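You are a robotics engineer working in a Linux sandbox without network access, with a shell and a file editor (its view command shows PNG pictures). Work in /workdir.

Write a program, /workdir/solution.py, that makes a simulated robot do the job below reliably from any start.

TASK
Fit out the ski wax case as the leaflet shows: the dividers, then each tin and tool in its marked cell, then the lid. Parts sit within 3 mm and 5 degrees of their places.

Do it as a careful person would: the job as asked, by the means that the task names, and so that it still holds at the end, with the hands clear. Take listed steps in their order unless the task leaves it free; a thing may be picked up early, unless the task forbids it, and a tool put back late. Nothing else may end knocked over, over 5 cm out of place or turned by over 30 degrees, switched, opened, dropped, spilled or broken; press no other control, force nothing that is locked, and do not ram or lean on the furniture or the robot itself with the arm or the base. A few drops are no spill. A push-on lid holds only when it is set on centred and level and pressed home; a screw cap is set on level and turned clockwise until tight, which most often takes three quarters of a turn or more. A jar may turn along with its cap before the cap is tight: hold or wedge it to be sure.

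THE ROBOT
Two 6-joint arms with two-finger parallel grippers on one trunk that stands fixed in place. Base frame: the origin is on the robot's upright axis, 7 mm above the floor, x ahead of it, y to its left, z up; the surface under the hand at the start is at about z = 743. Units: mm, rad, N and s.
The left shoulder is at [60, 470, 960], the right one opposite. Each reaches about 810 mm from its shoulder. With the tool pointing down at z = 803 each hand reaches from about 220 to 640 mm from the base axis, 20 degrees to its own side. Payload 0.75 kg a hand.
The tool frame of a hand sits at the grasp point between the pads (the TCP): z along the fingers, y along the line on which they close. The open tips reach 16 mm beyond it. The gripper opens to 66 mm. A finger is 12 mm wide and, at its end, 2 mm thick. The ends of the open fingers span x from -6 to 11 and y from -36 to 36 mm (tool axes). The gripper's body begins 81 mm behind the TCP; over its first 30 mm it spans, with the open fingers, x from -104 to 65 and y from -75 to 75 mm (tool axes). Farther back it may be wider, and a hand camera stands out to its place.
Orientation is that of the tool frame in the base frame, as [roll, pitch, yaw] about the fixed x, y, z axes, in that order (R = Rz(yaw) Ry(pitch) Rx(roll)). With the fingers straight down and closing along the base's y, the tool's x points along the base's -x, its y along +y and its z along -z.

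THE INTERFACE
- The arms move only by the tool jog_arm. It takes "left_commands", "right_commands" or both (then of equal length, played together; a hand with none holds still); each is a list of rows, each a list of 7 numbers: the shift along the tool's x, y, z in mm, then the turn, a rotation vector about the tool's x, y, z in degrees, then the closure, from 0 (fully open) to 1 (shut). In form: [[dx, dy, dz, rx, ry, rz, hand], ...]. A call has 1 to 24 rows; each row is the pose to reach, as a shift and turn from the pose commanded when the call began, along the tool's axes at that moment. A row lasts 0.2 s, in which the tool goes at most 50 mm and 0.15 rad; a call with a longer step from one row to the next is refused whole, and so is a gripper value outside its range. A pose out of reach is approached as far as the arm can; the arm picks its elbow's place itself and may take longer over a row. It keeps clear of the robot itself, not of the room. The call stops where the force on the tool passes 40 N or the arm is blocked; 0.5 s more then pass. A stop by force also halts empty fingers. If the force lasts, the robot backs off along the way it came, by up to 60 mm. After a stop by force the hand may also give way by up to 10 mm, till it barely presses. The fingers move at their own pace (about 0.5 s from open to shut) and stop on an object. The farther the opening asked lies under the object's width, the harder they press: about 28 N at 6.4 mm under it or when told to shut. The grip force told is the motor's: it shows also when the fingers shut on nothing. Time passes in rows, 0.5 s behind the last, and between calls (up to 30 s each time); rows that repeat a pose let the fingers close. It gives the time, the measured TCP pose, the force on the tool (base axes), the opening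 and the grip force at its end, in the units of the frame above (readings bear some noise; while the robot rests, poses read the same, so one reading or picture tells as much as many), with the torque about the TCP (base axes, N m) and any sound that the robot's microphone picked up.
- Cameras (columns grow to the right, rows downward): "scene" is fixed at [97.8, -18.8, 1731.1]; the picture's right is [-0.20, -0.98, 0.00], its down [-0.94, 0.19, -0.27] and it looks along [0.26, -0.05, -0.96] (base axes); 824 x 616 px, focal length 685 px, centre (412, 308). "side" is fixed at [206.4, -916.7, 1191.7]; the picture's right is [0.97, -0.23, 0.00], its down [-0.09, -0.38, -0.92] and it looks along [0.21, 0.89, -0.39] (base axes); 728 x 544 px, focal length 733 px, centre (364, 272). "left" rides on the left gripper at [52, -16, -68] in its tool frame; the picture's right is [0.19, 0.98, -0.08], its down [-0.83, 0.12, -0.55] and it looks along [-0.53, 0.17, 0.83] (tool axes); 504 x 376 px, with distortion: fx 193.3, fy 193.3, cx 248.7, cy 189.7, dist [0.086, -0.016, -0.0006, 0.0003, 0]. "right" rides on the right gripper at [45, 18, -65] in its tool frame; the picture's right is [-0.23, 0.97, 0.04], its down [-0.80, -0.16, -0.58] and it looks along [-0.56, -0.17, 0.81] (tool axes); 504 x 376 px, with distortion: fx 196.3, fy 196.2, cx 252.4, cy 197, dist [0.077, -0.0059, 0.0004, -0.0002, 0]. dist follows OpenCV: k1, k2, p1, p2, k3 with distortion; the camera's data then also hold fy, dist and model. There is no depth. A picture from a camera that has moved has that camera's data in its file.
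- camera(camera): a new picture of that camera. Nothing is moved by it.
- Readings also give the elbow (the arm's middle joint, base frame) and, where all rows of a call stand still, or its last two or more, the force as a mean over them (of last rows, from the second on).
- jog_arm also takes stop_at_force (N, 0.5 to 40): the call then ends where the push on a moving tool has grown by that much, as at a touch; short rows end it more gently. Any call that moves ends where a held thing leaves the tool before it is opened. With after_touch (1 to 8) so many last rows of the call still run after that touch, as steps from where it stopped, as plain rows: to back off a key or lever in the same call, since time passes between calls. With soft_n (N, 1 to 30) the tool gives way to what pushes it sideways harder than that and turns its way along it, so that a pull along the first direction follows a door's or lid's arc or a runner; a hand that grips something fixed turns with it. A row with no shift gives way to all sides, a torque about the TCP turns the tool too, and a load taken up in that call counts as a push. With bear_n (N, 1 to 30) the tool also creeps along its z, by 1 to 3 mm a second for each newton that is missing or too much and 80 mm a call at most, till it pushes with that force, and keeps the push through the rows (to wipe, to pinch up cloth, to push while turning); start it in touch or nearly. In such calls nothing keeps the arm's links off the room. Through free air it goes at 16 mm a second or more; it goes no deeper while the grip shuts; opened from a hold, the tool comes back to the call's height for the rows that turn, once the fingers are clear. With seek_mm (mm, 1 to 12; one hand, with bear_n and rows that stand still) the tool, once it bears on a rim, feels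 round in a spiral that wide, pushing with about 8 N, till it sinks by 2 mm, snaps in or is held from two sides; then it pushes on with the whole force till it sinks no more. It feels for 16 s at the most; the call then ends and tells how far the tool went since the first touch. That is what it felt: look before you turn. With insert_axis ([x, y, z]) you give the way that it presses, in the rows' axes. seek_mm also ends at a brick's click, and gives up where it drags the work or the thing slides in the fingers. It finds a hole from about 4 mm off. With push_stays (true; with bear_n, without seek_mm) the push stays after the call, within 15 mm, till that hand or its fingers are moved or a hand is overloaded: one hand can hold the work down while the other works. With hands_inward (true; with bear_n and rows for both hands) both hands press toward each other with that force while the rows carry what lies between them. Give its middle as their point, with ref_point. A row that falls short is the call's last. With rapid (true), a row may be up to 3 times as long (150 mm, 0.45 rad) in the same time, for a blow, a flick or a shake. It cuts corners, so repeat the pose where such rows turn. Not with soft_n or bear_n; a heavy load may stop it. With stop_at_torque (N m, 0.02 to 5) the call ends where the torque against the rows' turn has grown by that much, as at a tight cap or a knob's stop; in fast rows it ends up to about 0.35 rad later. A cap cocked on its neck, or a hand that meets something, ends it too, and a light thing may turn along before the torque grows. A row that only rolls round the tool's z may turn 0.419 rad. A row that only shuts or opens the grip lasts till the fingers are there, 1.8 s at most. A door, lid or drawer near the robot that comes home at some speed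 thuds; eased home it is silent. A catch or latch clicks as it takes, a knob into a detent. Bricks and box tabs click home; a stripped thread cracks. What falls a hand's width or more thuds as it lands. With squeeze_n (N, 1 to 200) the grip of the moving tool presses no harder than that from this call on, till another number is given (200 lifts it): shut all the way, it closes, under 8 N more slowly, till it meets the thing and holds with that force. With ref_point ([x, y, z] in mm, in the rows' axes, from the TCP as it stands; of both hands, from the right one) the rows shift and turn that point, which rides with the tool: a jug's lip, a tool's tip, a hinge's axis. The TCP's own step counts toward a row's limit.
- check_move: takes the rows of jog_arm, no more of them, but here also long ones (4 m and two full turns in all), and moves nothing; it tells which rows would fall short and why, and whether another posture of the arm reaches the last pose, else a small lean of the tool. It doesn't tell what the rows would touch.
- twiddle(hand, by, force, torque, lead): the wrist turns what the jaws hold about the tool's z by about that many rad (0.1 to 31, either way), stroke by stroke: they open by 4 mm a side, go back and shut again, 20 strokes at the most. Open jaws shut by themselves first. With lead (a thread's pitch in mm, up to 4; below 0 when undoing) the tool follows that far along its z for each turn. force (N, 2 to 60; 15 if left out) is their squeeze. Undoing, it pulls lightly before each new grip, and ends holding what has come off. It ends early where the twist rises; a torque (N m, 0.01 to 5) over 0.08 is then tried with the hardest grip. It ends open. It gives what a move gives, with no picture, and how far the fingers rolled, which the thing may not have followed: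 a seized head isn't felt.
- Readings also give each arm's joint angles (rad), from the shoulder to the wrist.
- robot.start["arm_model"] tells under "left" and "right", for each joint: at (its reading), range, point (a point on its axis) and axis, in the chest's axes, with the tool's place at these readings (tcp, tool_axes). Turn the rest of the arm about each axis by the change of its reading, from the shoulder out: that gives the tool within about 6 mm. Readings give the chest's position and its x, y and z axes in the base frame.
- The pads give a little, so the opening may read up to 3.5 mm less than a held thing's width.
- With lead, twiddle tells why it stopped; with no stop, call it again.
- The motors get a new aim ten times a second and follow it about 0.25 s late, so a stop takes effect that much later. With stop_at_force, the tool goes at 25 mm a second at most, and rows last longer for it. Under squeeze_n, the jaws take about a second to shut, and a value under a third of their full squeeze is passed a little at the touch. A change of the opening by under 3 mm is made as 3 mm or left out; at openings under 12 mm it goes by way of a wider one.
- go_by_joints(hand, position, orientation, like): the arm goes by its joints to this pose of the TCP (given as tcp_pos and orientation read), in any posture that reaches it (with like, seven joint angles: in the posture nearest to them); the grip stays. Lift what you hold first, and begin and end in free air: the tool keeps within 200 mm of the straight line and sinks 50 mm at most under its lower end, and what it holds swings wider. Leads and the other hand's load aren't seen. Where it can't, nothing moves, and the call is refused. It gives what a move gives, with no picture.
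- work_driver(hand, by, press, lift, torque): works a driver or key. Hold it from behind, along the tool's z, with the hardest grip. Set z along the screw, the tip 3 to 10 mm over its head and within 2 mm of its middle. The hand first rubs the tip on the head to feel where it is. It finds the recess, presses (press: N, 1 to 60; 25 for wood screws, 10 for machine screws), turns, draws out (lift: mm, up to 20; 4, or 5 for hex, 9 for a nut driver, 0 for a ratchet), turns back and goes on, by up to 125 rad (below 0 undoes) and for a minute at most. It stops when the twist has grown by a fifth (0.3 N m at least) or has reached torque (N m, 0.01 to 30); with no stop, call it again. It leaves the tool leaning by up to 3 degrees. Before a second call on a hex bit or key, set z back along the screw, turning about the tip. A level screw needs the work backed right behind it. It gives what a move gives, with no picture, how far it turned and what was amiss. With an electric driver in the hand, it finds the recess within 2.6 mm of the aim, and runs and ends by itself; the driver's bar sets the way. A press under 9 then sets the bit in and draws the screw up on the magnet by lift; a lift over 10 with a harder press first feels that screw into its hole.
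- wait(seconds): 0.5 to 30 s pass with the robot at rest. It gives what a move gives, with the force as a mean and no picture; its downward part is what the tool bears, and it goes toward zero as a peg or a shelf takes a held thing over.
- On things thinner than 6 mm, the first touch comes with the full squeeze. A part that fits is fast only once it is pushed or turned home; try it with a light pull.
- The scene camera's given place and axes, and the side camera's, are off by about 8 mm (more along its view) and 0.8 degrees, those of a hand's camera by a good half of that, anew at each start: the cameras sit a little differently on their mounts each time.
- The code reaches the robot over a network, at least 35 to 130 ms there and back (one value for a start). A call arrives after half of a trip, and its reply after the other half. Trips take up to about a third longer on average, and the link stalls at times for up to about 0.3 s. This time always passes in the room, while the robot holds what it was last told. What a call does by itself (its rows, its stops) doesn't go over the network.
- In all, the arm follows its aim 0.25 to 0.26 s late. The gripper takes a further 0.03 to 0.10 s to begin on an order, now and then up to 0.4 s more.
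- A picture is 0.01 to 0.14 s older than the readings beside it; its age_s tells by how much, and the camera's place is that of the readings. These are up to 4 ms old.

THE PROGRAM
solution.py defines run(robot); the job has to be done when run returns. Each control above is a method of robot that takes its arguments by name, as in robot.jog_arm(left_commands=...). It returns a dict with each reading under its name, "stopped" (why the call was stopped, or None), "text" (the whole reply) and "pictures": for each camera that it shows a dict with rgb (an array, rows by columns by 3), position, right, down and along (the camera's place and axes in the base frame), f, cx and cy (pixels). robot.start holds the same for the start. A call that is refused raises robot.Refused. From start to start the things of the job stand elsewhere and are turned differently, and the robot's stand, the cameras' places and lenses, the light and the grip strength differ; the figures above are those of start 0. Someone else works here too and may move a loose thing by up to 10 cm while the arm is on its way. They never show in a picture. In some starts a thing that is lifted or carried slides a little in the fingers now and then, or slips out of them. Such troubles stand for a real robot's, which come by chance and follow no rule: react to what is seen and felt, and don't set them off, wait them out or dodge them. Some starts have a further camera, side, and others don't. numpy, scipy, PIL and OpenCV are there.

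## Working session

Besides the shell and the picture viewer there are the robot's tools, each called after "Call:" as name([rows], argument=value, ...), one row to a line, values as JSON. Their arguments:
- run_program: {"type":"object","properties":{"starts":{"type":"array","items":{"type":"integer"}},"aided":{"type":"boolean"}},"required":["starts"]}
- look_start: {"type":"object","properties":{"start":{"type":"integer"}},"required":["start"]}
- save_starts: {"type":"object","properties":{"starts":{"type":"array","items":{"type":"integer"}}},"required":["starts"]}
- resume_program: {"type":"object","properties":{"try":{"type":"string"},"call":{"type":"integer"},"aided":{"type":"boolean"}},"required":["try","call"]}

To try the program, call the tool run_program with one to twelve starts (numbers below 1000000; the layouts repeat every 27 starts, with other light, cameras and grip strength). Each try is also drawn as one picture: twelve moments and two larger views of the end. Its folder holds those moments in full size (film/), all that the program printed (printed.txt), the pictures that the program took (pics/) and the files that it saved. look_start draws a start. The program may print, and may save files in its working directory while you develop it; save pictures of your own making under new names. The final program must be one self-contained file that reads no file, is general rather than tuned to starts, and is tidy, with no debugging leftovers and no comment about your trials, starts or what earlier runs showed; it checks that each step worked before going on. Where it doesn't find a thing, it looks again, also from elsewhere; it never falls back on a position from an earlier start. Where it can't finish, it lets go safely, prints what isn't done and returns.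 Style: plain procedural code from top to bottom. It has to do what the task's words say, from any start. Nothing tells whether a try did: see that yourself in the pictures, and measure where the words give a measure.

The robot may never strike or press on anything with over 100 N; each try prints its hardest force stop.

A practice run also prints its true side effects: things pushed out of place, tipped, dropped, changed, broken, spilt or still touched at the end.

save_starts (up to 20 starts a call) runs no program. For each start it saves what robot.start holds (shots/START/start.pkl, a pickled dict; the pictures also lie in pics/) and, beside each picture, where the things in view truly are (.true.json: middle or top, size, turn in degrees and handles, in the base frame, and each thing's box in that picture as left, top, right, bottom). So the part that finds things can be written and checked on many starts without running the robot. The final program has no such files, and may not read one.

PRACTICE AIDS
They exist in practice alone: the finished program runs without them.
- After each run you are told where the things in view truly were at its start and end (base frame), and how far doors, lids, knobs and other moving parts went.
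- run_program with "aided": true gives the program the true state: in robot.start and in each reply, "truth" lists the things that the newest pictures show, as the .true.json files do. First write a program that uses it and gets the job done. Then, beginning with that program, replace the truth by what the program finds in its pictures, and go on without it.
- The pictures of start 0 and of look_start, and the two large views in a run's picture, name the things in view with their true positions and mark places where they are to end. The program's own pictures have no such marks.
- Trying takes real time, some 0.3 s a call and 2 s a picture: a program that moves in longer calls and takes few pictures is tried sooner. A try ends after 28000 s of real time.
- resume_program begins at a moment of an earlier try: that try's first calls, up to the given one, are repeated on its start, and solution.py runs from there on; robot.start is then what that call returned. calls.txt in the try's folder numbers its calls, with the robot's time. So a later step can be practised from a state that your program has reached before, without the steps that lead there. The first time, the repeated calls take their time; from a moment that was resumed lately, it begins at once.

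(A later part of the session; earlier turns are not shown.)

```bash
cd /workdir && cat src/a_geometry* src/b_vision*
```

```text
"""Fits out the ski wax case: dividers, tins, tools and lid, in the leaflet's order.

Lengths are in mm, angles in rad, poses are 4x4 matrices. The world frame has the base frame's axes and is tied
to the case as it is first seen, with z = 0 on the felt that it stands on.
"""
import itertools

import cv2
import numpy as np
from scipy.linalg import block_diag
from scipy.ndimage import gaussian_filter1d, maximum_filter
from scipy.optimize import least_squares
from scipy.spatial import ConvexHull
from scipy.spatial.transform import Rotation

# ---------------------------------------------------------------- poses

DEG = np.pi / 180
X, Y, Z = np.eye(3)
inv = np.linalg.inv


def norm(v):
    return np.sqrt((np.asarray(v) ** 2).sum(-1))


def unit(v):
    return np.asarray(v) / (norm(v)[..., None] + 1e-12)


def shift(x=0.0, y=0.0, z=0.0):
    x, y, z = np.broadcast_arrays(x, y, z)
    T = np.tile(np.eye(4), x.shape + (1, 1))
    T[..., 0, 3], T[..., 1, 3], T[..., 2, 3] = x, y, z
    return T


def turn(axis, angle):
    i, j = {'x': (1, 2), 'y': (2, 0), 'z': (0, 1)}[axis]
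    T = np.tile(np.eye(4), np.shape(angle) + (1, 1))
    T[..., i, i] = T[..., j, j] = np.cos(angle)
    T[..., j, i], T[..., i, j] = np.sin(angle), -np.sin(angle)
    return T


def twist(v):
    T = shift(*v[:3])
    T[:3, :3] = Rotation.from_rotvec(v[3:]).as_matrix()
    return T


def untwist(T):
    return np.concatenate([T[..., :3, 3], Rotation.from_matrix(T[..., :3, :3]).as_rotvec()], -1)


def apply(T, points):
    return np.asarray(points, float) @ np.swapaxes(T[..., :3, :3], -1, -2) + (
        T[:3, 3] if T.ndim == 2 else T[..., None, :3, 3])


def nudged(T, v):
    """T shifted by v[:3] and turned by v[3:] about its own origin, along the outer axes."""
    return shift(*T[:3, 3]) @ twist(v) @ shift(*-T[:3, 3]) @ T


def heading(T):
    return np.arctan2(T[1, 0], T[0, 0])


def grid(*axes):
    return np.stack(np.meshgrid(*axes, indexing='ij'), -1).reshape(-1, len(axes)).astype(float)


# ---------------------------------------------------------------- the kit

# Hue (degrees), its spread, and the ranges of saturation and brightness.
COLOURS = {
    'blue': (213, 25, .2, 1, .25, 1), 'green': (130, 32, .2, 1, .3, 1), 'white': (0, 999, 0, .16, .45, 1),
    'yellow': (54, 13, .3, 1, .35, 1), 'red': (0, 16, .3, 1, .3, 1), 'purple': (282, 28, .18, 1, .2, 1),
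    'birch': (46, 15, .1, .65, .5, 1), 'cherry': (26, 19, .3, .92, .3, 1), 'cork': (40, 18, .15, .8, .35, 1),
    'black': (0, 999, 0, .22, 0, .5), 'orange': (24, 15, .45, 1, .45, 1), 'leather': (21, 14, .42, .95, .2, 1),
    'brass': (42, 12, .5, 1, .3, 1), 'walnut': (20, 18, .25, .9, .08, .72), 'cream': (45, 60, 0, .35, .5, 1),
    'felt': (115, 48, .06, .6, .08, .7),
}
RIM, FLOOR, TABLE = 32, 6, -8
DIVIDERS, CLOSE_FITS, FIXTURES = ('long', 'short'), ('long', 'short', 'lid'), ('board', 'stands', 'leaflet', 'trunk')
COLUMNS, ROWS = (-64.5, -19.5, 45), (-45, 0, 45)
LONG_GROOVES, SHORT_GROOVES = (-22.5, 22.5), (-42, 3)
TIN_CELLS = dict(zip(('blue', 'green', 'white', 'yellow', 'red', 'purple'), itertools.product(COLUMNS, ROWS)))

# The parts: the leaflet's step, name, shape, colour, and the seat's x and y in the case.
PARTS = ([(2, 'long divider', 'long', 'birch', (0, y)) for y in LONG_GROOVES]
         + [(3, 'short divider', 'short', 'cherry', (x, 0)) for x in SHORT_GROOVES]
         + [(4, colour + ' tin', 'tin', colour, TIN_CELLS[colour]) for colour in ('white', 'green', 'blue')]
         + [(5, colour + ' tin', 'tin', colour, TIN_CELLS[colour]) for colour in ('purple', 'red', 'yellow')]
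         + [(6, 'cork', 'cork', 'cork', (45, 45)), (6, 'brush', 'brush', 'black', (45, -45)),
            (7, 'flask', 'flask', 'orange', (45, 0)), (8, 'lid', 'lid', 'leather', (0, 0))])


def box(x0, x1, y0, y1, z0, z1, colour=''):
    return np.array([[x0, y0], [x1, y0], [x1, y1], [x0, y1]], float), z0, z1, colour


def block(length, width, z0, z1, colour=''):
    return box(-length / 2, length / 2, -width / 2, width / 2, z0, z1, colour)


def cylinder(radius, z0, z1, colour=''):
    angles = np.arange(24) * np.pi / 12
    return 1.005 * radius * np.c_[np.cos(angles), np.sin(angles)], z0, z1, colour


def between(half, gaps, width=6.2):
    """The stretches of a strip that remain beside its grooves or notches."""
    return np.r_[-half, np.add.outer(gaps, [-width / 2, width / 2]).ravel(), half].reshape(-1, 2)


def depth_outside(shape, points):
    """About how far points (in the shape's frame) lie outside the shape; negative inside."""
    return np.maximum.reduceat(points @ shape['normals'].T - shape['offsets'], shape['first'], -1).min(-1)


def make_shape(scale, prisms, prints=(), pitch=4.5, rounding=0.0):
    """Planes, edge samples and face samples of upright prisms, with flat prints on them. The origin is midway up."""
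    middle = max(p[2] for p in prisms) / 2
    normals, offsets, first, corners, edges, faces, colours = [], [], [], [], [], [], []
    for outline, z0, z1, colour in list(prisms) + list(prints):
        low, high = (np.c_[outline, np.full(len(outline), z - middle)] * scale for z in (z0, z1))
        sides = np.cross(unit(np.roll(low, -1, 0) - low), Z)
        lines, centre = [], high.mean(0)
        for k, side in enumerate(sides):
            after = (k + 1) % len(sides)
            lines.append((high[k], high[after], side if z1 > z0 else Z, Z, False))
            count = min(int(norm(high[k] - high[after]) / pitch / 2) + 1, 12)
            for u in (np.arange(count) + .5) / count:
                p, drop = high[k] + u * (high[after] - high[k]), low[k] - high[k]
                faces += [(*centre + v * (p - centre), *Z) for v in (.45, .78)]
                if z1 > z0:
                    faces += [(*centre + v * (p - centre) + drop, *-Z) for v in (.45, .78)]
                    faces += [(*p + v * drop, *side) for v in (.2, .5, .8)]
            if z1 > z0:
                lines += [(low[k], low[after], side, -Z, False), (low[k], high[k], sides[k - 1], side, len(sides) > 4)]
        colours += [colour] * (len(faces) - len(colours))
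        for a, b, one, other, smooth in lines:
            length, curved = norm(b - a), len(sides) > 4
            count = int(np.clip(round(length / pitch * (1 if z1 > z0 else 1.6)), 1 if curved else 4, 24))
            edges += [(*(a + b) / 2 + u * (length - 4) * unit(b - a), *unit(b - a), *one, *other, smooth,
                       length + 9 * curved) for u in (np.arange(count) + .5) / count - .5]
        if z1 > z0:
            first.append(len(normals))
            normals += [*sides, Z, -Z]
            offsets += [*(sides * low).sum(1), high[0, 2], -low[0, 2]]
            corners += [*low, *high]
    corners, edges, faces = np.array(corners), np.array(edges), np.array(faces)
    shape = dict(normals=np.array(normals), offsets=np.array(offsets), first=first, half=corners.max(0),
                 corners=corners[ConvexHull(corners).vertices])
    across = .3 * (edges[:, 6:9] - edges[:, 9:12])
    bare = np.minimum(depth_outside(shape, edges[:, :3] + across), depth_outside(shape, edges[:, :3] - across)) > 0
    outer = depth_outside(shape, faces[:, :3] + .3 * faces[:, 3:]) > 0
    edges[:, :3] -= rounding * (edges[:, 6:9] + edges[:, 9:12]) * (1 - edges[:, 12:13])
    return dict(shape, rounding=rounding, edges=edges[bare], faces=faces[outer], colours=np.array(colours)[outer])


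def make_shapes(scale):
    walls = [block(203, 164, 0, FLOOR)]
    for s in (-1, 1):
        walls += [box(*sorted((88 * s, 92 * s)), -72.5, 72.5, FLOOR, RIM),
                  box(-88, 88, *sorted((68.5 * s, 72.5 * s)), FLOOR, RIM)]
        walls += [box(*sorted((84.5 * s, 88 * s)), a, b, FLOOR, RIM) for a, b in between(68.5, LONG_GROOVES)]
        walls += [box(a, b, *sorted((65 * s, 68.5 * s)), FLOOR, RIM) for a, b in between(84.5, SHORT_GROOVES)]
    prisms = dict(
        long=[block(174.8, 5, 0, 13)] + [box(a, b, -2.5, 2.5, 13, 26) for a, b in between(87.4, SHORT_GROOVES)],
        short=[block(135.8, 5, 13, 26)] + [box(a, b, -2.5, 2.5, 0, 13) for a, b in between(67.9, LONG_GROOVES)],
        tin=[cylinder(18, 0, 54)],
        brush=[block(75, 36, 18, 50), block(68, 31, 0, 18, 'any')],
        cork=[block(75, 36, 0, 50)],
        flask=[block(75, 36, 0, 35), cylinder(12.5, 35, 55, 'white')],
        lid=[block(199, 160, 0, 65), cylinder(6, 65, 74, 'any'), cylinder(13, 74, 88, 'brass')])
    shapes = {kind: make_shape(scale, parts, rounding=dict(long=0, short=0, tin=.2).get(kind, .5))
              for kind, parts in prisms.items()}
    return dict(shapes, case=make_shape(scale, walls, case_labels()),
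                board=make_shape(scale, [block(720, 310, 0, -TABLE)], [block(703, 293, -TABLE, -TABLE)], pitch=15),
                stands=make_shape(scale, [box(x - 7, x + 7, y - 10, y + 10, 0, 9)
                                          for x, y in grid([-49, 49], [-67.5, -22.5, 22.5, 67.5])], pitch=15),
                leaflet=make_shape(scale, [block(420, 350, 0, 30)], pitch=15),
                trunk=make_shape(1, [block(364, 1300, 0, 400)], pitch=99))


def case_labels():
    return ([box(x - 13, x + 13, y - 10, y + 10, 6.5, 6.5, colour) for colour, (x, y) in TIN_CELLS.items()]
            + [box(16, 74, y - 8, y + 8, 6.5, 6.5, 'cream') for y in ROWS])


# ---------------------------------------------------------------- seeing

def camera_pose(picture):
    u, _, v = np.linalg.svd(np.array([picture['right'], picture['down'], picture['along']], float).T)
    T = shift(*picture['position'])
    T[:3, :3] = u @ v
    return T


def make_view(picture, T, gains=1.0):
    rgb = np.minimum(np.asarray(picture['rgb']) * gains, 255).astype(np.float32)
    free = np.zeros(rgb.shape[:2], np.uint8)
    free[4:-4, 4:-4] = 1
    return dict(T=T, rgb=rgb, free=free, dist=picture.get('dist'),
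                focal=np.array([picture['f'], picture.get('fy', picture['f'])]),
                centre=np.array([picture['cx'], picture['cy']]) - .4)


def project(view, points):
    v = (points - view['T'][:3, 3]) @ view['T'][:3, :3]
    ab = v[..., :2] / np.maximum(v[..., 2:], 1e-2)
    if view['dist'] is not None:
        k1, k2, p1, p2 = view['dist'][:4]
        ab = np.clip(ab, -20, 20)
        r2 = np.minimum((ab ** 2).sum(-1, keepdims=True), 3)
        ab = ab * (1 + k1 * r2 + k2 * r2 ** 2 + 2 * ab @ [[p2], [p1]]) + r2 * [p2, p1]
    return ab * view['focal'] + view['centre']


def sample(image, pixels, mode=cv2.INTER_LINEAR):
    if pixels.size == 0:
        return np.zeros(pixels.shape[:-1] + image.shape[2:], image.dtype)
    where = np.clip(pixels, -1e4, 1e4).astype(np.float32).reshape(len(pixels), -1, 2)
    return cv2.remap(image, where, None, mode).reshape(pixels.shape[:-1] + image.shape[2:])


def is_free(view, pixels):
    return sample(view['free'], pixels, cv2.INTER_NEAREST) > 0


def mask_out(view, corners, hem=9):
    """Marks the part of the picture that a convex body hides."""
    corners = corners[ConvexHull(project(dict(view, dist=None), corners)).vertices]
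    outline = np.linspace(corners, np.roll(corners, -1, 0), 10, axis=1).reshape(-1, 3)
    outline = [np.clip(project(view, outline), -5000, 5000).round().astype(np.int32)]
    cv2.fillPoly(view['free'], outline, 0)
    cv2.polylines(view['free'], outline, True, 0, hem)


def in_sight(view, points, things):
    """Which points lie in the free part of the picture with none of the things before them."""
    seen, eye = is_free(view, project(view, points)), view['T'][:3, 3]
    rays = unit(eye - points)
    for thing in things:
        shape, back = thing['shape'], inv(thing['T'])
        near = np.flatnonzero(seen & (norm(np.cross(rays, thing['T'][:3, 3] - eye)) < norm(shape['half'])))
        start = apply(back, points[near]) @ shape['normals'].T - shape['offsets']
        rate = apply(back, eye) @ shape['normals'].T - shape['offsets'] - start + 1e-9
        enter = np.maximum.reduceat(np.where(rate < 0, -start / rate, 0), shape['first'], 1)
        leave = np.minimum.reduceat(np.where(rate > 0, -start / rate, 1), shape['first'], 1)
        seen[near] = (enter >= leave).all(1)
    return seen


def likeness(rgb, colour, lit=1):
    """How well each pixel agrees with a named colour, from 0 to 1, allowing for glare if lit and for shade if not."""
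    hue, spread, s0, s1, v0, v1 = COLOURS[colour]
    h, s, v = cv2.cvtColor(rgb.reshape(1, -1, 3).astype(np.float32) / 255, cv2.COLOR_RGB2HSV)[0].T
    s0 = s0 * (1 - (.4 + .5 * lit) * np.interp(v, (.65, .9), (0, 1)))
    s1 = s1 + .015 / (v + .01) + .25 * (1 - lit) * (spread < 999)
    v0, v1 = v0 * (.25 + .75 * lit), v1 + .25 * lit * (colour == 'black')
    miss = (np.maximum(abs((h - hue + 180) % 360 - 180) - spread, 0) / (7 + .4 / (s * v + .01))) ** 2
    miss += ((s - np.clip(s, s0, s1)) / .08) ** 2 + ((v - np.clip(v, v0, v1)) / .15) ** 2
    washed_out = np.interp(rgb[..., :2].min(-1), (185, 205), (0, .7)) * (colour == 'yellow')
    return np.maximum(np.exp(-miss).reshape(rgb.shape[:-1]), washed_out * lit)


def mark_backdrop(view, board, things):
    """Adds to the view how much each pixel differs from the felt, border or table that would lie bare there."""
    rows, columns = view['free'].shape
    rays = (grid(range(rows), range(columns))[:, ::-1] - view['centre']) / view['focal']
    if view['dist'] is not None:
        rays = cv2.undistortPoints(rays[None], np.eye(3), np.array(view['dist'], float)).reshape(-1, 2)
    T = shift(z=-board['shape']['half'][2]) @ inv(board['T']) @ view['T']
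    rays = np.c_[rays, np.ones(len(rays))] @ T[:3, :3].T
    ground = (T[:2, 3] + rays[:, :2] * T[2, 3] / np.maximum(-rays[:, 2:], .01)).reshape(rows, columns, 2)
    beyond = (abs(ground) - board['shape']['half'][:2]).max(2)
    bare = dict(view, free=view['free'].copy())
    for thing in things:
        mask_out(bare, apply(thing['T'], thing['shape']['corners']))
    r, g, b = np.moveaxis(np.log(cv2.GaussianBlur(view['rgb'], (0, 0), .7) + 12), 2, 0)
    tone = np.stack([r - g, g - b, np.maximum(r, g)], 2)
    view['novel'] = np.ones((rows, columns), np.float32)
    for start, end in ((-999, -9.5), (-6, -2), (6, 40)):
        known = tone[(beyond > start) & (beyond < end) & (bare['free'] > 0)]
        if len(known):
            off = tone - np.median(known, 0)
            off[..., 2] *= np.where(off[..., 2] < 0, .3, 1)
            off /= np.clip(5 * np.median(abs(known - np.median(known, 0)), 0), [.1, .13, .3], [.16, .25, .7])
            here = (beyond > start - 5) & (beyond < end + (5 if end < 0 else 1e9))
            view['novel'][here] = np.minimum(view['novel'], 1 - np.exp(-norm(off) ** 4))[here]


def visible_edges(view, thing, others):
    """Edge samples of a thing that the view shows: points, pixels, and normals in the picture."""
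    T, edges = thing['T'], thing['shape']['edges']
    to_eye = apply(inv(T), view['T'][:3, 3]) - edges[:, :3]
    one, other = (to_eye * edges[:, 6:9]).sum(1) > 0, (to_eye * edges[:, 9:12]).sum(1) > 0
    edges = edges[np.where(edges[:, 12] > 0, one ^ other, one | other)]
    outward = edges[:, 6:9] + edges[:, 9:12]
    seen = in_sight(view, apply(T, edges[:, :3] + (thing['shape']['rounding'] + .3) * outward), [thing] + others)
    edges, outward = edges[seen], outward[seen]
    points = apply(T, edges[:, :3])
    pixels = project(view, points)
    normals = unit(project(view, apply(T, edges[:, :3] + .1 * edges[:, 3:6])) - pixels)[:, ::-1] * [1, -1]
    normals *= np.sign(((project(view, apply(T, edges[:, :3] + .1 * outward)) - pixels) * normals).sum(1) + 1e-9)[:, None]
    return points, pixels, normals, edges


def edge_profiles(view, thing, others, reach):
    """Edge strength along each sample's normal (in half pixels), and how the sample moves with the thing."""
    points, pixels, normals, edges = visible_edges(view, thing, others)
    across = pixels[:, None] + normals[:, None] * np.arange(-reach, reach + .1, .5)[:, None]
    spacing = np.minimum(.2 * edges[:, 13] * view['focal'][0] / norm(points - view['T'][:3, 3]), 1.7)
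    along = (normals[:, ::-1] * [1, -1] * spacing[:, None])[:, None]
    profiles = np.array([sample(view['rgb'], across + k * along) for k in (-1, 0, 1)])
    slopes = 2 * gaussian_filter1d(profiles, 1.3, axis=2, order=1)
    slope = np.maximum(norm(slopes.mean(0)) - gaussian_filter1d(norm(slopes - slopes.mean(0)).mean(0), 2, axis=1), .01)
    slope *= is_free(view, across) * (128 / (gaussian_filter1d(profiles[1].max(2), 8, axis=1) + 20)) ** .5
    by_shift = np.stack([((project(view, points + .1 * e) - pixels) * normals).sum(1) * 10 for e in (X, Y, Z)], 1)
    return slope, np.c_[by_shift, np.cross(points - thing['T'][:3, 3], by_shift)], edges


def all_profiles(views, thing, others, reach):
    return [np.concatenate(part) for part in zip(*[edge_profiles(view, thing, others, reach) for view in views])]


def saturate(slope):
    return slope / (slope + 12)


def fit(views, thing, others, spread, axes=np.eye(3)):
    """The pose near the thing's own at which its edges best meet those in the views.

    spread tells how far it may be off: three shifts and three turns, along the given axes."""
    basis = np.kron(np.eye(2), axes) * spread
    start = thing['T']
    slope, moves, _ = all_profiles(views, thing, others, 24)
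    if len(slope) < 8:
        return start
    rng = np.random.default_rng(0)
    some = rng.permutation(len(slope))[:300]
    strength, moves = saturate(slope[some]), 2 * moves[some] @ basis
    width = np.percentile(norm(moves), 80)
    rarity = (np.maximum(unit(moves) @ unit(moves).T, 0) ** 2).sum(1).clip(4) ** -.5
    strength *= (rarity / rarity.mean())[:, None]
    tries, radius = rng.normal(size=(1200, 6)) * np.linspace(0, 1.4, 1200)[:, None] ** .5, 1
    while True:
        table = gaussian_filter1d(strength, max(.8, width * radius / 6), axis=1)
        index = np.clip(48.5 + tries @ moves.T, 0, 96).astype(int)
        score = table[np.arange(len(some)), index].mean(1) - .004 * (tries ** 2).sum(1)
        best = tries[np.argsort(-score)[:12]]
        radius *= .5
        if radius * width < .6:
            break
        tries = np.r_[best, np.repeat(best, 40, 0) + rng.normal(size=(480, 6)) * radius * .7]
    x = best[0]
    for reach in (3, 2.5, 2):
        slope, moves, _ = all_profiles(views, dict(thing, T=nudged(start, basis @ x)), others, reach)
        rows, steps = np.arange(len(slope)), np.arange(-reach, reach + .1, .5)
        peaks = (slope[:, 1:-1] >= slope[:, :-2]) & (slope[:, 1:-1] > slope[:, 2:]) & (slope.min(1) > 0)[:, None]
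        k = (peaks * saturate(slope[:, 1:-1]) * np.exp(-(steps[1:-1] / reach) ** 2)).argmax(1) + 1
        a, b, c = slope[rows, k - 1], slope[rows, k], slope[rows, k + 1]
        offset = steps[k] + np.clip(.25 * (a - c) / (a - 2 * b + c - 1e-9), -.5, .5)
        J, step = moves @ basis, np.zeros(6)
        for soft in (1, .6, .4, .4):
            weight = peaks[rows, k - 1] * saturate(b) ** 2 / (1 + ((offset - J @ step) / soft) ** 2) * 4
            step = np.linalg.solve(J.T * weight @ J + np.eye(6), J.T @ (weight * offset) - x)
        x = x + step
    return nudged(start, basis @ x)


def colour_match(views, thing, others):
    """The share of the thing's visible faces that has its colours, and the share of its near side in sight."""
    T, shape, total, seen, agreeing = thing['T'], thing['shape'], 1e-6, 1e-9, 0
    points, normals = apply(T, shape['faces'][:, :3]), shape['faces'][:, 3:] @ T[:3, :3].T
    for view in views:
        facing = (unit(view['T'][:3, 3] - points) * normals).sum(1)
        front, facing = (facing > .1) & (shape['colours'] != 'any'), np.minimum(facing, .35)
        total += facing[front].sum()
        front[front] = in_sight(view, (points + .3 * normals)[front], [thing] + others)
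        seen += facing[front].sum()
        for colour in set(shape['colours'][front]):
            these = front & (shape['colours'] == colour)
            pixels = project(view, points[these])
            like = likeness(sample(view['rgb'], pixels), colour or thing['colour'], normals[these, 2].clip(0, 1))
            agreeing += facing[these] @ (like * (.3 + .7 * sample(view['novel'], pixels) if 'novel' in view else 1))
    return agreeing / seen, seen / total


def edge_match(views, thing, others):
    """How clearly the views show edges where the thing has them, with extra weight on its least clear sides."""
    slope, moves, _ = all_profiles(views, thing, others, 3)
    if len(slope) < 8:
        return 0
    peak = slope[:, 4:9].max(1)
    clear = np.minimum(1.4 * saturate(peak), 1) * (peak >= np.maximum(slope[:, 3], slope[:, 9]))
    sides = np.maximum(unit(moves[:, :3]) @ np.c_[thing['T'][:3, :3], -thing['T'][:3, :3]], 0) ** 4
    return .6 * clear.mean() + .4 * np.sort((clear @ sides + clear.mean()) / (sides.sum(0) + 1))[:2].mean()


def overflow(view, thing, others):
    """How much of the thing's colour goes on beyond its outline, on its worst side."""
    T, shape, worst = thing['T'], thing['shape'], 0
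    for side in np.r_[np.eye(3), -np.eye(3)]:
        points = apply(T, shape['faces'][shape['faces'][:, 3:] @ side > .8, :3] + 7 * side)
        rays = unit(points - view['T'][:3, 3])
        seen = in_sight(view, points + rays * 200, [thing] + others)
        if abs(T[2, :3] @ side) < .5 and seen.sum() > 1:
            pixels = project(view, points[seen])
            like = likeness(sample(view['rgb'], pixels), thing['colour'], .5) * sample(view['novel'], pixels)
            worst = max(worst, like.mean())
    return worst


def rectify(view, T, half, step):
    """The picture laid out on the xy plane of T: colours, free mask, and each cell's place."""
    xs, ys = (np.arange(-h, h + .1, step) for h in half)
    points = apply(T, grid(xs, ys, [0])).reshape(len(xs), len(ys), 3)
    pixels = project(view, points)
    return sample(view['rgb'], pixels), is_free(view, pixels), points


def find_labels(view, T, radius, turns, scale):
    """Searches for the case's printed floor round the pose T; gives the match and the case's pose."""
    paints = dict(blue=(70, 110, 200), green=(90, 180, 110), white=(200, 200, 200), yellow=(200, 190, 40),
                  red=(230, 90, 90), purple=(170, 100, 210), cream=(190, 180, 150))
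    wood, best = (110, 75, 50), (-1, T)
    pattern = np.full((170, 130, 3), wood, np.float32)
    for outline, _, _, colour in case_labels():
        (x0, y0), (x1, y1) = (outline[[0, 2]] + [85, 65]).astype(int)
        pattern[x0:x1, y0:y1] = paints[colour]
    pattern = cv2.resize(pattern, None, fx=.5, fy=.5, interpolation=cv2.INTER_AREA)
    view = dict(view, rgb=cv2.GaussianBlur(view['rgb'], (0, 0), 1))
    for angle in turns:
        plane = T @ turn('z', angle) @ shift(z=(FLOOR - RIM / 2) * scale)
        rgb, free, points = rectify(view, plane, (85 + radius, 65 + radius), 2 * scale)
        rgb[~free] = wood
        _, value, _, (j, i) = cv2.minMaxLoc(cv2.matchTemplate(rgb, pattern, cv2.TM_CCOEFF_NORMED))
        if value > best[0]:
            best = value, shift(*points[i + 42, j + 32] - plane[:3, 3]) @ T @ turn('z', angle)
    return best


def outline_candidates(view, thing, rest, frame, half):
    """Poses, turned from the rest pose about the upright, where the thing's outline and colour seem to show."""
    kind, upright = thing['kind'], abs(rest[2, 2]) > .9
    step, count = (3.5, 3) if kind == 'lid' else (2, 10)
    size = abs(rest[:3, :3]) @ thing['shape']['half']
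    height = size[2] * (1 if kind == 'tin' and not upright else 1.5 if kind in ('flask', 'lid') and upright else 2)
    rgb, free, points = rectify(view, frame @ shift(z=height), half, step)
    dx, dy = (cv2.Sobel(rgb, -1, i, 1 - i) / 8 for i in (0, 1))
    power = (dx ** 2 + dy ** 2).sum(2) + 1e-6
    strength = 1.5 * saturate(power ** .5) ** 2 * free
    middles = project(view, points + (kind == 'tin') * (size[2] - height) * Z)
    colour = likeness(sample(view['rgb'], middles), thing['colour'], .7) * (.2 + .8 * sample(view['novel'], middles))
    maps = [strength, strength * (dx ** 2 - dy ** 2).sum(2) / power, strength * (2 * dx * dy).sum(2) / power,
            colour * free]
    reach = np.arange(-(norm(size[:2]) + 9) // step, (norm(size[:2]) + 9) // step + 2) * step
    cells = grid(reach, reach, [0]).reshape(len(reach), len(reach), 3)
    is_round = kind == 'tin' and upright
    angles = np.zeros(1) if is_round else np.arange(0, np.pi, max(3.5 / size[:2].max(), 3 * DEG))
    scores = []
    for angle in angles:
        if is_round:
            outside, normal, share = norm(cells) - size[0], np.arctan2(cells[..., 1], cells[..., 0]), 1
        else:
            beyond = abs(apply(turn('z', -angle), cells))[..., :2] - size[:2]
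            outside, normal, share = beyond.max(2), angle + beyond.argmax(2) * np.pi / 2, size[beyond.argmax(2)] ** .6
        rim, inner, outer = np.exp(-(outside / step) ** 2) * share, outside < -.5, (abs(outside - 6) < 3) * share
        rim = rim / rim.sum()
        kernels = [.3 * rim, .7 * rim * np.cos(2 * normal), .7 * rim * np.sin(2 * normal),
                   inner / inner.sum() - .5 * outer / outer.sum()]
        scores.append(sum(cv2.filter2D(m.astype(np.float32), -1, k.astype(np.float32), borderType=cv2.BORDER_CONSTANT)
                          for m, k in zip(maps, kernels)))
    best, which = np.max(scores, 0), np.argmax(scores, 0)
    peaks = np.argwhere(best == maximum_filter(best, 13))
    poses = []
    for i, j in peaks[np.argsort(-best[tuple(peaks.T)])]:
        T = shift(*points[i, j, :2], size[2]) @ turn('z', heading(frame) + angles[which[i, j]]) @ rest
        if all(depth_outside(thing['shape'], apply(inv(P), T[:3, 3])) > 3 for P in poses):
            poses.append(T)
        if len(poses) == count:
            break
    return poses
```

```bash
cd /workdir && cat src/c_arms* src/d_survey*
```

```text
# ---------------------------------------------------------------- the arms

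LOWER = np.array([-3.0, -1.7, .45, -2.2, .25, -2.95])
UPPER = np.array([3.0, 1.19, 2.7, 2.2, 2.1, 2.95])
UPPER_ARM, ELBOW_SET, FOREARM, HAND = np.hypot(59.55, 300), np.arctan2(59.55, 300), 300, 199.8
OPEN, SHOULDER_HEIGHT = 66, 205
# A finger's cross-sections from the tip up: z, the span in x, and the span in y outward from its pad.
FINGER_SECTIONS = [(16, (-2, 9), (0, 2.5)), (-5, (-10.5, 15), (0, 11)), (-38, (-12, 25), (1, 24)),
                   (-52, (-14, 25), (1, 27)), (-81, (-20, 15), (1, 27))]
FINGER = np.concatenate([grid(xs, ys, [z]) for z, xs, ys in FINGER_SECTIONS])
# The rest of the hand as boxes in the tool frame: rail, camera, the block opposite it, and the wrist.
HAND_BOXES = [((-25, 25), (-76, 76), (-112, -80)), ((30, 70), (-30, 30), (-90, -58)),
              ((-106, -20), (-30, 30), (-150, -80)), ((-50, 60), (-45, 45), (-230, -110))]
HAND_BALLS = np.array([[0, 0, -150, 58], [0, 0, -100, 55], [0, 0, -50, 55], [0, 0, -8, 42], [0, 50, -96, 38],
                       [0, -50, -96, 38], [-68, 0, -115, 56], [52, 0, -85, 45]])
# How far an arm may differ from its readings: base shift and turn, joint zeros, joint flex, camera shift and turn.
ARM_SPREAD = np.r_[[15] * 3, .008, .008, .02, .01, .018, .014, .04, .03, .04, [.004] * 4, [3.5] * 3, [.005] * 3]
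# Where the joints begin a run-up, so that each has taken up its play in a known direction when it arrives.
RUN_UP = np.array([.004, -.008, .016, .005, -.004, .005])


def forward(q):
    q = np.moveaxis(q, -1, 0)
    return (turn('z', q[0]) @ turn('y', q[1] + ELBOW_SET) @ shift(z=UPPER_ARM) @ turn('y', q[2] - ELBOW_SET)
            @ shift(z=FOREARM) @ turn('z', q[3]) @ turn('y', q[4]) @ turn('z', q[5]) @ shift(z=HAND))


def backward(T, least_bend=0.0):
    """The joint angles for a tool pose; with least_bend, those of the nearest pose that keeps the elbow so bent."""
    x, y, z = np.moveaxis(T[..., :3, 3] - HAND * T[..., :3, 2], -1, 0)
    bend = np.arccos(np.clip((x * x + y * y + z * z - UPPER_ARM ** 2 - FOREARM ** 2) / (2 * UPPER_ARM * FOREARM), -1, 1))
    able = np.maximum(bend, least_bend)
    lean = np.arctan2(np.hypot(x, y), z) - np.arctan2(FOREARM * np.sin(able), UPPER_ARM + FOREARM * np.cos(able))
    W = turn('y', -lean - able) @ turn('z', -np.arctan2(y, x)) @ T
    return np.stack([np.arctan2(y, x), lean - ELBOW_SET, bend + ELBOW_SET, np.arctan2(W[..., 1, 2], W[..., 0, 2]),
                     np.arccos(np.clip(W[..., 2, 2], -1, 1)), np.arctan2(W[..., 2, 1], -W[..., 2, 0])], -1)


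def weight_torque(q):
    """What the arm's own weight puts on each joint, in N m."""
    q = np.moveaxis(q, -1, 0)
    s, c = np.sin(q[1] + q[2]), np.cos(q[1] + q[2])
    elbow = 3.68 * s + .71 * (c * np.cos(q[3]) * np.sin(q[4]) + s * np.cos(q[4]))
    return np.stack([0 * s, elbow + 6.3 * np.sin(q[1] + ELBOW_SET), elbow, -.71 * s * np.sin(q[3]) * np.sin(q[4]),
                     .71 * (s * np.cos(q[3]) * np.cos(q[4]) + c * np.sin(q[4])), 0 * s], -1)


def joint_error(arm, q):
    return arm['errors'][6:12] + np.r_[0, arm['errors'][12:16], 0] * weight_torque(q)


def tool_pose(arm, q=None):
    """Where the tool truly is at these joint readings."""
    q = arm['q'] if q is None else q
    return arm['base'] @ twist(arm['errors'][:6]) @ forward(q + joint_error(arm, q))


def joints_for(arm, T):
    q = backward(inv(arm['base'] @ twist(arm['errors'][:6])) @ T, LOWER[2] - ELBOW_SET - .03)
    return q - joint_error(arm, q - joint_error(arm, q))


def joint_room(q):
    return np.minimum(q - LOWER, UPPER - q).min(-1)


def camera_mount(arm):
    return nudged(arm['mount'], arm['errors'][16:])


def make_arm(start, name, side):
    tool = shift(*start[name + '_tcp_pos'])
    tool[:3, :3] = Rotation.from_euler('xyz', start[name + '_orientation']).as_matrix()
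    return dict(name=name, side=side, shoulder=shift(*np.add(start['chest position'], [60, 470 * side, 0])),
                signs=np.array([-side, 1, 1, -side, 1, -side]), mount=inv(tool) @ camera_pose(start['pictures'][name]),
                errors=np.zeros(len(ARM_SPREAD)), gains=np.ones(3), opening=OPEN, held=None, parked=False)


def take_readings(job, reply):
    """Notes each arm's state. The joint angles tell the tool's turn best, the TCP reading its place."""
    for arm in job['arms']:
        T = forward(np.delete(reply[arm['name'] + '_joint angles'], 2) * arm['signs'])
        T[:3, 3] = reply[arm['name'] + '_tcp_pos'] - arm['shoulder'][:3, 3]
        arm['q'], arm['width'] = backward(T), reply[arm['name'] + '_gripper_width']
        arm['force'] = np.array(reply[arm['name'] + '_contact_force'])  #DBG
        if arm['held']:
            arm['held']['T'] = tool_pose(arm) @ arm['hold']
    return reply['stopped']


def go_by_joints(job, arm, q):
    """A move by the joints, after which the commanded pose is known afresh. False if it can't be made."""
    if joint_room(q) < -.02:
        return False
    T = arm['shoulder'] @ forward(q)
    try:
        reply = job['robot'].go_by_joints(hand=arm['name'], position=T[:3, 3].tolist(),
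                                          orientation=Rotation.from_matrix(T[:3, :3]).as_euler('xyz').tolist(),
                                          like=np.insert(q * arm['signs'], 2, 0).tolist())
    except job['robot'].Refused:
        note('REFUSED go_by_joints')  #DBG
        return False
    arm['command'] = np.array(q)
    return not take_readings(job, reply)


def send(job, arm, commands):
    """Plays joint commands as rows. False if the robot refused or stopped them."""
    rows = [arm['command']]
    for q in commands:
        step = untwist(inv(forward(rows[-1])) @ forward(q))
        rows += list(np.linspace(rows[-1], q, int(max(norm(step[:3]) / 45, norm(step[3:]) / .135)) + 2)[1:])
    arm['parked'] = False
    for k in range(1, len(rows), 24):
        steps = untwist(inv(forward(arm['command'])) @ forward(np.array(rows[k:k + 24]))) / np.repeat([1, DEG], 3)
        steps = np.c_[steps, np.full(len(steps), np.clip(1 - arm['opening'] / OPEN, 0, 1))]
        try:
            stopped = take_readings(job, job['robot'].jog_arm(**{arm['name'] + '_commands': steps.tolist()}))
        except job['robot'].Refused:
            note('REFUSED jog_arm')  #DBG
            return False
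        if stopped:
            arm['command'] = arm['q']
            go_by_joints(job, arm, np.clip(joints_for(arm, shift(z=15) @ tool_pose(arm)), LOWER, UPPER))
            return False
        arm['command'] = rows[k:k + 24][-1]
    return True


def friction(q):
    """How far each joint rests from its command under the arm's weight, and its play to either side of that."""
    load = weight_torque(q)
    return (-([0, 3.5, 0, 0, 0, 0] + [0, 2.8, 1.8, 0, 0, 0] * load) / 1000,
            ([2.7, 8, 8, 2.5, 4.5, 2.5] + [0, 1.7, 0, 0, 0, 0] * load) / 1000)


def follow(job, arm, path):
    """Takes the joints along a path, with each command led by what the joint loses to weight and friction."""
    lead, last, commands = arm['command'] - arm['q'], arm['q'], []
    for q in np.clip(path, LOWER - .03, UPPER + .03):
        sag, play = friction(q)
        missing = sag + np.sign(q - last) * play - lead
        lead = lead + missing * np.minimum(abs(q - last) / np.where(missing * (q - last) > 0, .003, .04), 1)
        commands.append(np.clip(q + lead, LOWER - .045, UPPER + .03))
        last = q
    return send(job, arm, commands)


def line(A, B, step):
    """Poses from after A up to B, at most step mm apart."""
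    v = np.r_[B[:3, 3] - A[:3, 3], untwist(B @ inv(A))[3:]]
    count = int(max(norm(v[:3]), 300 * norm(v[3:])) / step) + 1
    return np.array([nudged(A, v * k / count) for k in range(1, count + 1)])


def move(job, arm, T, step=20, within=None):
    """A straight move; with within, it is repeated until the tool is that near its aim sideways."""
    for _ in range(6 if within else 1):
        if not follow(job, arm, joints_for(arm, line(tool_pose(arm), T, step))):
            return False
        miss, askew = tool_pose(arm)[:3, 3] - T[:3, 3], untwist(tool_pose(arm) @ inv(T))[3:]
        note('   move', within, miss, askew / DEG)  #DBG
        if not within or norm(miss) > 15 or norm(np.r_[miss * [1, 1, .3], askew * [20, 20, 60]]) < within:
            break
    return True


def dip(job, arm, distance):
    """Goes a little way straight down by the joints, with the lead that they have now."""
    return go_by_joints(job, arm, arm['command'] - arm['q'] + joints_for(arm, shift(z=-distance) @ tool_pose(arm)))


def set_fingers(job, arm, opening):
    arm['opening'] = opening
    return send(job, arm, [arm['command']] * 2)


def hand_view(job, arm):
    picture = job['robot'].camera(camera=arm['name'])['pictures'][arm['name']]
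    view = placed_hand_view(arm, picture, arm['q'])
    if not other_arm(job, arm)['parked']:
        mask_arm(view, other_arm(job, arm))
    return view


def placed_hand_view(arm, picture, q):
    view = make_view(picture, tool_pose(arm, q) @ camera_mount(arm), arm['gains'])
    for side in (-1, 1):
        mask_out(view, apply(tool_pose(arm, q), (FINGER + Y * arm['width'] / 2) * [1, side, 1]))
    return view


def scene_view(job):
    view = make_view(job['robot'].camera(camera='scene')['pictures']['scene'], job['scene pose'], job['scene gains'])
    for arm in job['arms']:
        mask_arm(view, arm)
    return view


def other_arm(job, arm):
    return job['arms'][arm is job['arms'][0]]


def joint_places(arm, q):
    """Where the shoulder, elbow and wrist are."""
    elbow = arm['base'] @ turn('z', q[0]) @ turn('y', q[1] + ELBOW_SET) @ shift(z=UPPER_ARM)
    return [T[:3, 3] for T in (arm['base'], elbow, tool_pose(arm, q) @ shift(z=-HAND))]


def mask_arm(view, arm):
    T = tool_pose(arm)
    joints = [grid(*[(-45, 45)] * 3) + place for place in joint_places(arm, arm['q'])]
    bodies = [apply(T, grid(*span)) for span in HAND_BOXES] + [np.vstack(joints[:2]), np.vstack(joints[1:])]
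    bodies += [apply(T, (FINGER + Y * arm['width'] / 2) * [1, side, 1]) for side in (-1, 1)]
    if arm['held'] and arm['parked']:
        bodies.append(apply(arm['held']['T'], arm['held']['shape']['corners']))
    for corners in bodies:
        if apply(inv(view['T']), corners)[:, 2].min() > 10:
            mask_out(view, corners, 9 if view['dist'] is None else 4)


def arms_apart(arm, q, other, other_q):
    """About how far apart the two arms are in these postures."""
    def spheres(arm, q):
        shoulder, elbow, wrist = joint_places(arm, q)
        return np.r_[np.linspace(shoulder, elbow, 5), np.linspace(elbow, wrist, 7), apply(tool_pose(arm, q), HAND_BALLS[:, :3])]
    radii = np.r_[[52] * 12, HAND_BALLS[:, 3]]
    return (norm(spheres(arm, q)[:, None] - spheres(other, other_q)) - radii - radii[:, None]).min()


def looking_poses(arm, target, distances, slants, ahead):
    """Tool poses from which the hand's camera sees the target between the fingers, that far off their direction."""
    around, eye = np.arange(0, 360, 30) * DEG, camera_mount(arm)[:3, 3]
    side, slant, distance, roll = grid(around, slants, distances, around).T
    return (shift(*target) @ turn('z', side) @ turn('y', slant) @ shift(z=distance) @ turn('z', roll)
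            @ turn('y', np.pi + ahead) @ turn('x', -eye[1] / 100) @ shift(*-eye))


# ---------------------------------------------------------------- calibration and survey

def level(T, z):
    return shift(*T[:2, 3], z) @ turn('z', heading(T))


def set_scale(job, scale):
    shapes = make_shapes(scale)
    job['scale'] = scale
    for thing in job['parts'] + [job[kind] for kind in FIXTURES + ('case',)]:
        thing['shape'] = shapes[thing['kind']]


def solve_arms(job, arms):
    """Fits the arms' errors to their sightings of the case. Gives the kit's size factor and each sighting's miss."""
    def misses(u):
        parts = []
        for arm, errors in zip(arms, u[1:].reshape(len(arms), -1)):
            arm['errors'] = errors * ARM_SPREAD
            q, seen = (np.array(part) for part in zip(*arm['sightings']))
            seen[:, :3, 3] *= 1 + .03 * u[0]
            parts.append(untwist(inv(job['case']['T']) @ tool_pose(arm, q) @ camera_mount(arm) @ seen))
        return np.r_[(np.concatenate(parts) / [.25, .25, .4, .003, .003, .0015]).ravel(), u]

    u = np.concatenate([[0]] + [arm['errors'] / ARM_SPREAD for arm in arms])
    u = least_squares(misses, u, max_nfev=3).x
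    u = least_squares(misses, u, max_nfev=10, loss='cauchy', f_scale=3).x
    return 1 + .03 * u[0], norm(misses(u)[:-len(u)].reshape(-1, 6))


def sight_case(job, arm, q, picture):
    """Notes where a picture shows the case, first where the arm's model expects it and then farther round."""
    case, view = job['case'], placed_hand_view(arm, picture, q)
    guesses = [dict(case), dict(case, T=find_labels(view, case['T'], 70, np.arange(-9, 10, 3) * DEG, job['scale'])[1])]
    for guess, spread in itertools.product(guesses, ([3, 3, 5, .03, .03, .02], [1, 1, 2, .02, .02, .01])):
        guess['T'] = fit([view], guess, [], spread)
    best = max(guesses, key=lambda guess: edge_match([view], guess, []))
    if colour_match([view], best, [])[1] > .45 and edge_match([view], best, []) > .58:
        arm['sightings'].append((q, inv(view['T']) @ best['T']))


def register_scene(job, view):
    """Corrects the scene camera's pose by the board's plane and the case's place, and finds the board."""
    case, board, scale = job['case'], job['board'], job['scale']
    seen = fit([view], case, [], [3, 3, 15, .008, .008, .02])
    green = dict(view, rgb=np.dstack([100 * likeness(view['rgb'], 'felt')] * 3).astype(np.float32))
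    felt = dict(shape=make_shape(scale, [block(703, 293, 0, .1)], pitch=15))
    guesses = [fit([green], dict(felt, T=level(seen, seen[2, 3] - 15) @ turn('z', angle) @ shift(x, y)), [],
                   [10, 10, 6, .005, .005, .025]) for x, y, angle in grid([0, -30, 30], [35, 5, 65], [0, -.07, .07])]
    T = max(guesses, key=lambda T: edge_match([green], dict(felt, T=T), []))
    for picture, spread in ((green, [3, 3, 8, .006, .01, .006]), (view, [1, 1, 4, .008, .006, .002])):
        T = fit([picture], dict(felt, T=T), [], spread)
    T = T @ shift(z=-board['shape']['half'][2])
    board['T'] = level(T, -board['shape']['half'][2])
    view['T'], seen = board['T'] @ inv(T) @ view['T'], board['T'] @ inv(T) @ seen
    seen = fit([view], dict(case, T=level(seen, RIM / 2 * scale)), [], [3, 3, 0, 0, 0, .02])
    board['T'], view['T'] = case['T'] @ inv(seen) @ board['T'], case['T'] @ inv(seen) @ view['T']
    job['scene pose'] = view['T']
    job['leaflet']['T'] = board['T'] @ shift(0, 180, -4) @ turn('x', 65 * DEG) @ shift(0, 175 * scale, -13)
    job['stands']['T'] = board['T'] @ shift(*np.multiply([-235, -52.5, 8.5], scale))


def white_balance(job, views):
    """Colour gains that make the leaflet's paper grey in these views."""
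    leaflet = job['leaflet']
    points = apply(leaflet['T'], grid(np.linspace(-.7, .7, 20), np.linspace(-.8, .3, 14), [1]) * leaflet['shape']['half'])
    rgb = np.concatenate([sample(view['rgb'], project(view, points[in_sight(view, points, [])])) for view in views])
    if len(rgb) < 60:
        return np.ones(3)
    paper = np.median(rgb[rgb.min(1) >= np.median(rgb.min(1))], 0) + 1
    return np.minimum(paper.max() / paper, 1.3) ** .8


def ground_under(job, T):
    """The height of the felt or the table under a pose."""
    spot = apply(inv(job['board']['T']), T[:3, 3])
    return 0 if (abs(spot) < job['board']['shape']['half'])[:2].all() else TABLE * job['scale']


def lowest(thing):
    return apply(thing['T'], thing['shape']['corners'])[..., 2].min(-1)


def others_than(job, thing):
    return [other for other in job['parts'] + [job['case']] if other is not thing and other['T'] is not None]


def overlaps(a, b):
    def enters(one, other):
        depth = depth_outside(other['shape'], apply(inv(other['T']) @ one['T'], one['shape']['faces'][:, :3] * .8))
        thin = (one['kind'] in DIVIDERS) + (other['kind'] in DIVIDERS)
        return (depth < (-3, -1, 8)[thin]).mean() > (.12, .12, .2)[thin]
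    near = norm(a['T'][:3, 3] - b['T'][:3, 3]) < norm(a['shape']['half']) + norm(b['shape']['half'])
    return near and (enters(a, b) or enters(b, a))


def over_case(job, T, margin=0):
    return (abs(apply(inv(job['case']['T']), T[:3, 3])) < job['case']['shape']['half'] + margin)[:2].all()


def fallen_poses(kind):
    return [turn('x', np.pi / 2), turn('y', np.pi / 2)][:dict(lid=0, tin=1, long=1, short=1).get(kind, 2)]


def weigh(job, views, thing, T, spread):
    """A guess that the thing is at about T, with how well the views bear it out."""
    guess = dict(thing, T=T)
    others = [other for other in others_than(job, thing) if other['kind'] == 'case' or not overlaps(guess, other)]
    lean = .025 * spread if thing['kind'] == 'flask' else .002 * spread
    guess['T'] = fit(views[:1], guess, others, [spread, spread, 0, lean, lean, .6 * spread / thing['shape']['half'].max()])
    matches, shares = [], []
    for view in views:
        seen = dict(guess, T=fit([view], guess, others, [1.5, 1.5, 1, .01, .01, .01]))
        colour, share = colour_match([view], seen, others)
        spill = overflow(view, seen, others) * (.5 if thing['kind'] in DIVIDERS else .25) if 'novel' in view else 0
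        matches.append(edge_match([view], seen, others) * colour * (1 - spill))
        shares.append(share ** 2 * (1 if view['dist'] is None else 2))
    doubt = max(0, .3 - sum(shares))
    guess['match'] = (np.dot(matches, shares) + doubt * (thing['match'] if T is thing['T'] else 0)) / (sum(shares) + doubt)
    return guess


def new_guesses(job, views, thing, rest):
    board, eye, guesses = job['board'], views[0]['T'][:3, 3], []
    unexplained = dict(views[0], free=views[0]['free'].copy())
    for other in [job['leaflet']] + ([] if thing['lifted'] else [job['case']]):
        mask_out(unexplained, apply(other['T'], other['shape']['corners'] * (.92 if other is job['leaflet'] else 1)), 3)
    in_case = [] if not thing['lifted'] else [FLOOR] if thing['kind'] in DIVIDERS and rest[2, 2] > .9 else [FLOOR, RIM]
    for T in outline_candidates(unexplained, thing, rest, level(board['T'], 0) @ shift(y=55), (410, 275)):
        ray = T[:3, 3] - eye
        for ground in in_case if over_case(job, T) else [ground_under(job, T)]:
            guess = weigh(job, views, thing, shift(*ray * ground / ray[2]) @ T, 5)
            guess['match'] *= (1 if rest[2, 2] > .9 else .85) * (.8 if over_case(job, T) else 1)
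            guess['match'] *= np.interp((abs(apply(inv(board['T']), T[:3, 3]) - 40 * Y)[:2] - [370, 240]).max(), (0, 60), (1, .5))
            if thing['kind'] == 'lid' or not any(overlaps(guess, part) for part in job['parts'] if part['seated']):
                guesses.append(guess)
    return guesses


def best_together(options):
    """Takes one guess or None from each list, so that no two overlap and they match best as a whole."""
    clashes, beam = {}, [(0, [])]
    for guesses in options:
        grown = [(total, chosen + [None]) for total, chosen in beam]
        for (total, chosen), guess in itertools.product(beam, [guess for guess in guesses if guess['match'] > .25]):
            for other in filter(None, chosen):
                if (id(guess), id(other)) not in clashes:
                    clashes[id(guess), id(other)] = overlaps(guess, other)
            if not any(clashes[id(guess), id(other)] for other in filter(None, chosen)):
                grown.append((total + (guess['match'] - .25) * (3 if guess['kind'] == 'lid' else 1), chosen + [guess]))
        beam = sorted(grown, key=lambda entry: -entry[0])[:400]
    return beam[0][1]


def sure_match(thing):
    """The match from which a guess is trusted; more is asked after setbacks."""
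    return min(.45 + .04 * thing['setbacks'], .65)


def survey(job, views):
    """Confirms where the loose parts are, and searches the first view for any that are not. None means not found."""
    loose = [thing for thing in job['parts'] if not thing['seated'] and thing is not job['worker']['held']]
    guesses = {thing['name']: [] for thing in loose}
    mark_backdrop(views[0], job['board'], others_than(job, None))
    for thing, other in itertools.product(loose, loose):
        if other['T'] is not None and (other is thing or thing['kind'] == other['kind'] == 'tin' and len(views) > 1):
            guess = weigh(job, views, thing, other['T'], 2)
            moved = norm(apply(guess['T'] - other['T'], thing['shape']['corners'])).max() > 4
            guesses[thing['name']].append(guess if moved else dict(guess, T=other['T']))
    chosen = best_together([guesses[thing['name']] for thing in loose])
    unsure = guesses
    for fallen in (False, True):
        unsure = {thing['name']: thing for thing, guess in zip(loose, chosen) if thing['name'] in unsure
                  and (not guess or guess['match'] < sure_match(thing) + .1 * fallen or fallen and thing['lifted'])}
        for thing in unsure.values():
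            for rest in fallen_poses(thing['kind']) if fallen else [np.eye(4)]:
                guesses[thing['name']] += new_guesses(job, views, thing, rest)
        chosen = best_together([guesses[thing['name']] for thing in loose])
    for thing, guess in zip(loose, chosen):
        thing['T'], thing['match'] = (guess['T'], guess['match']) if guess else (None, 0)
```

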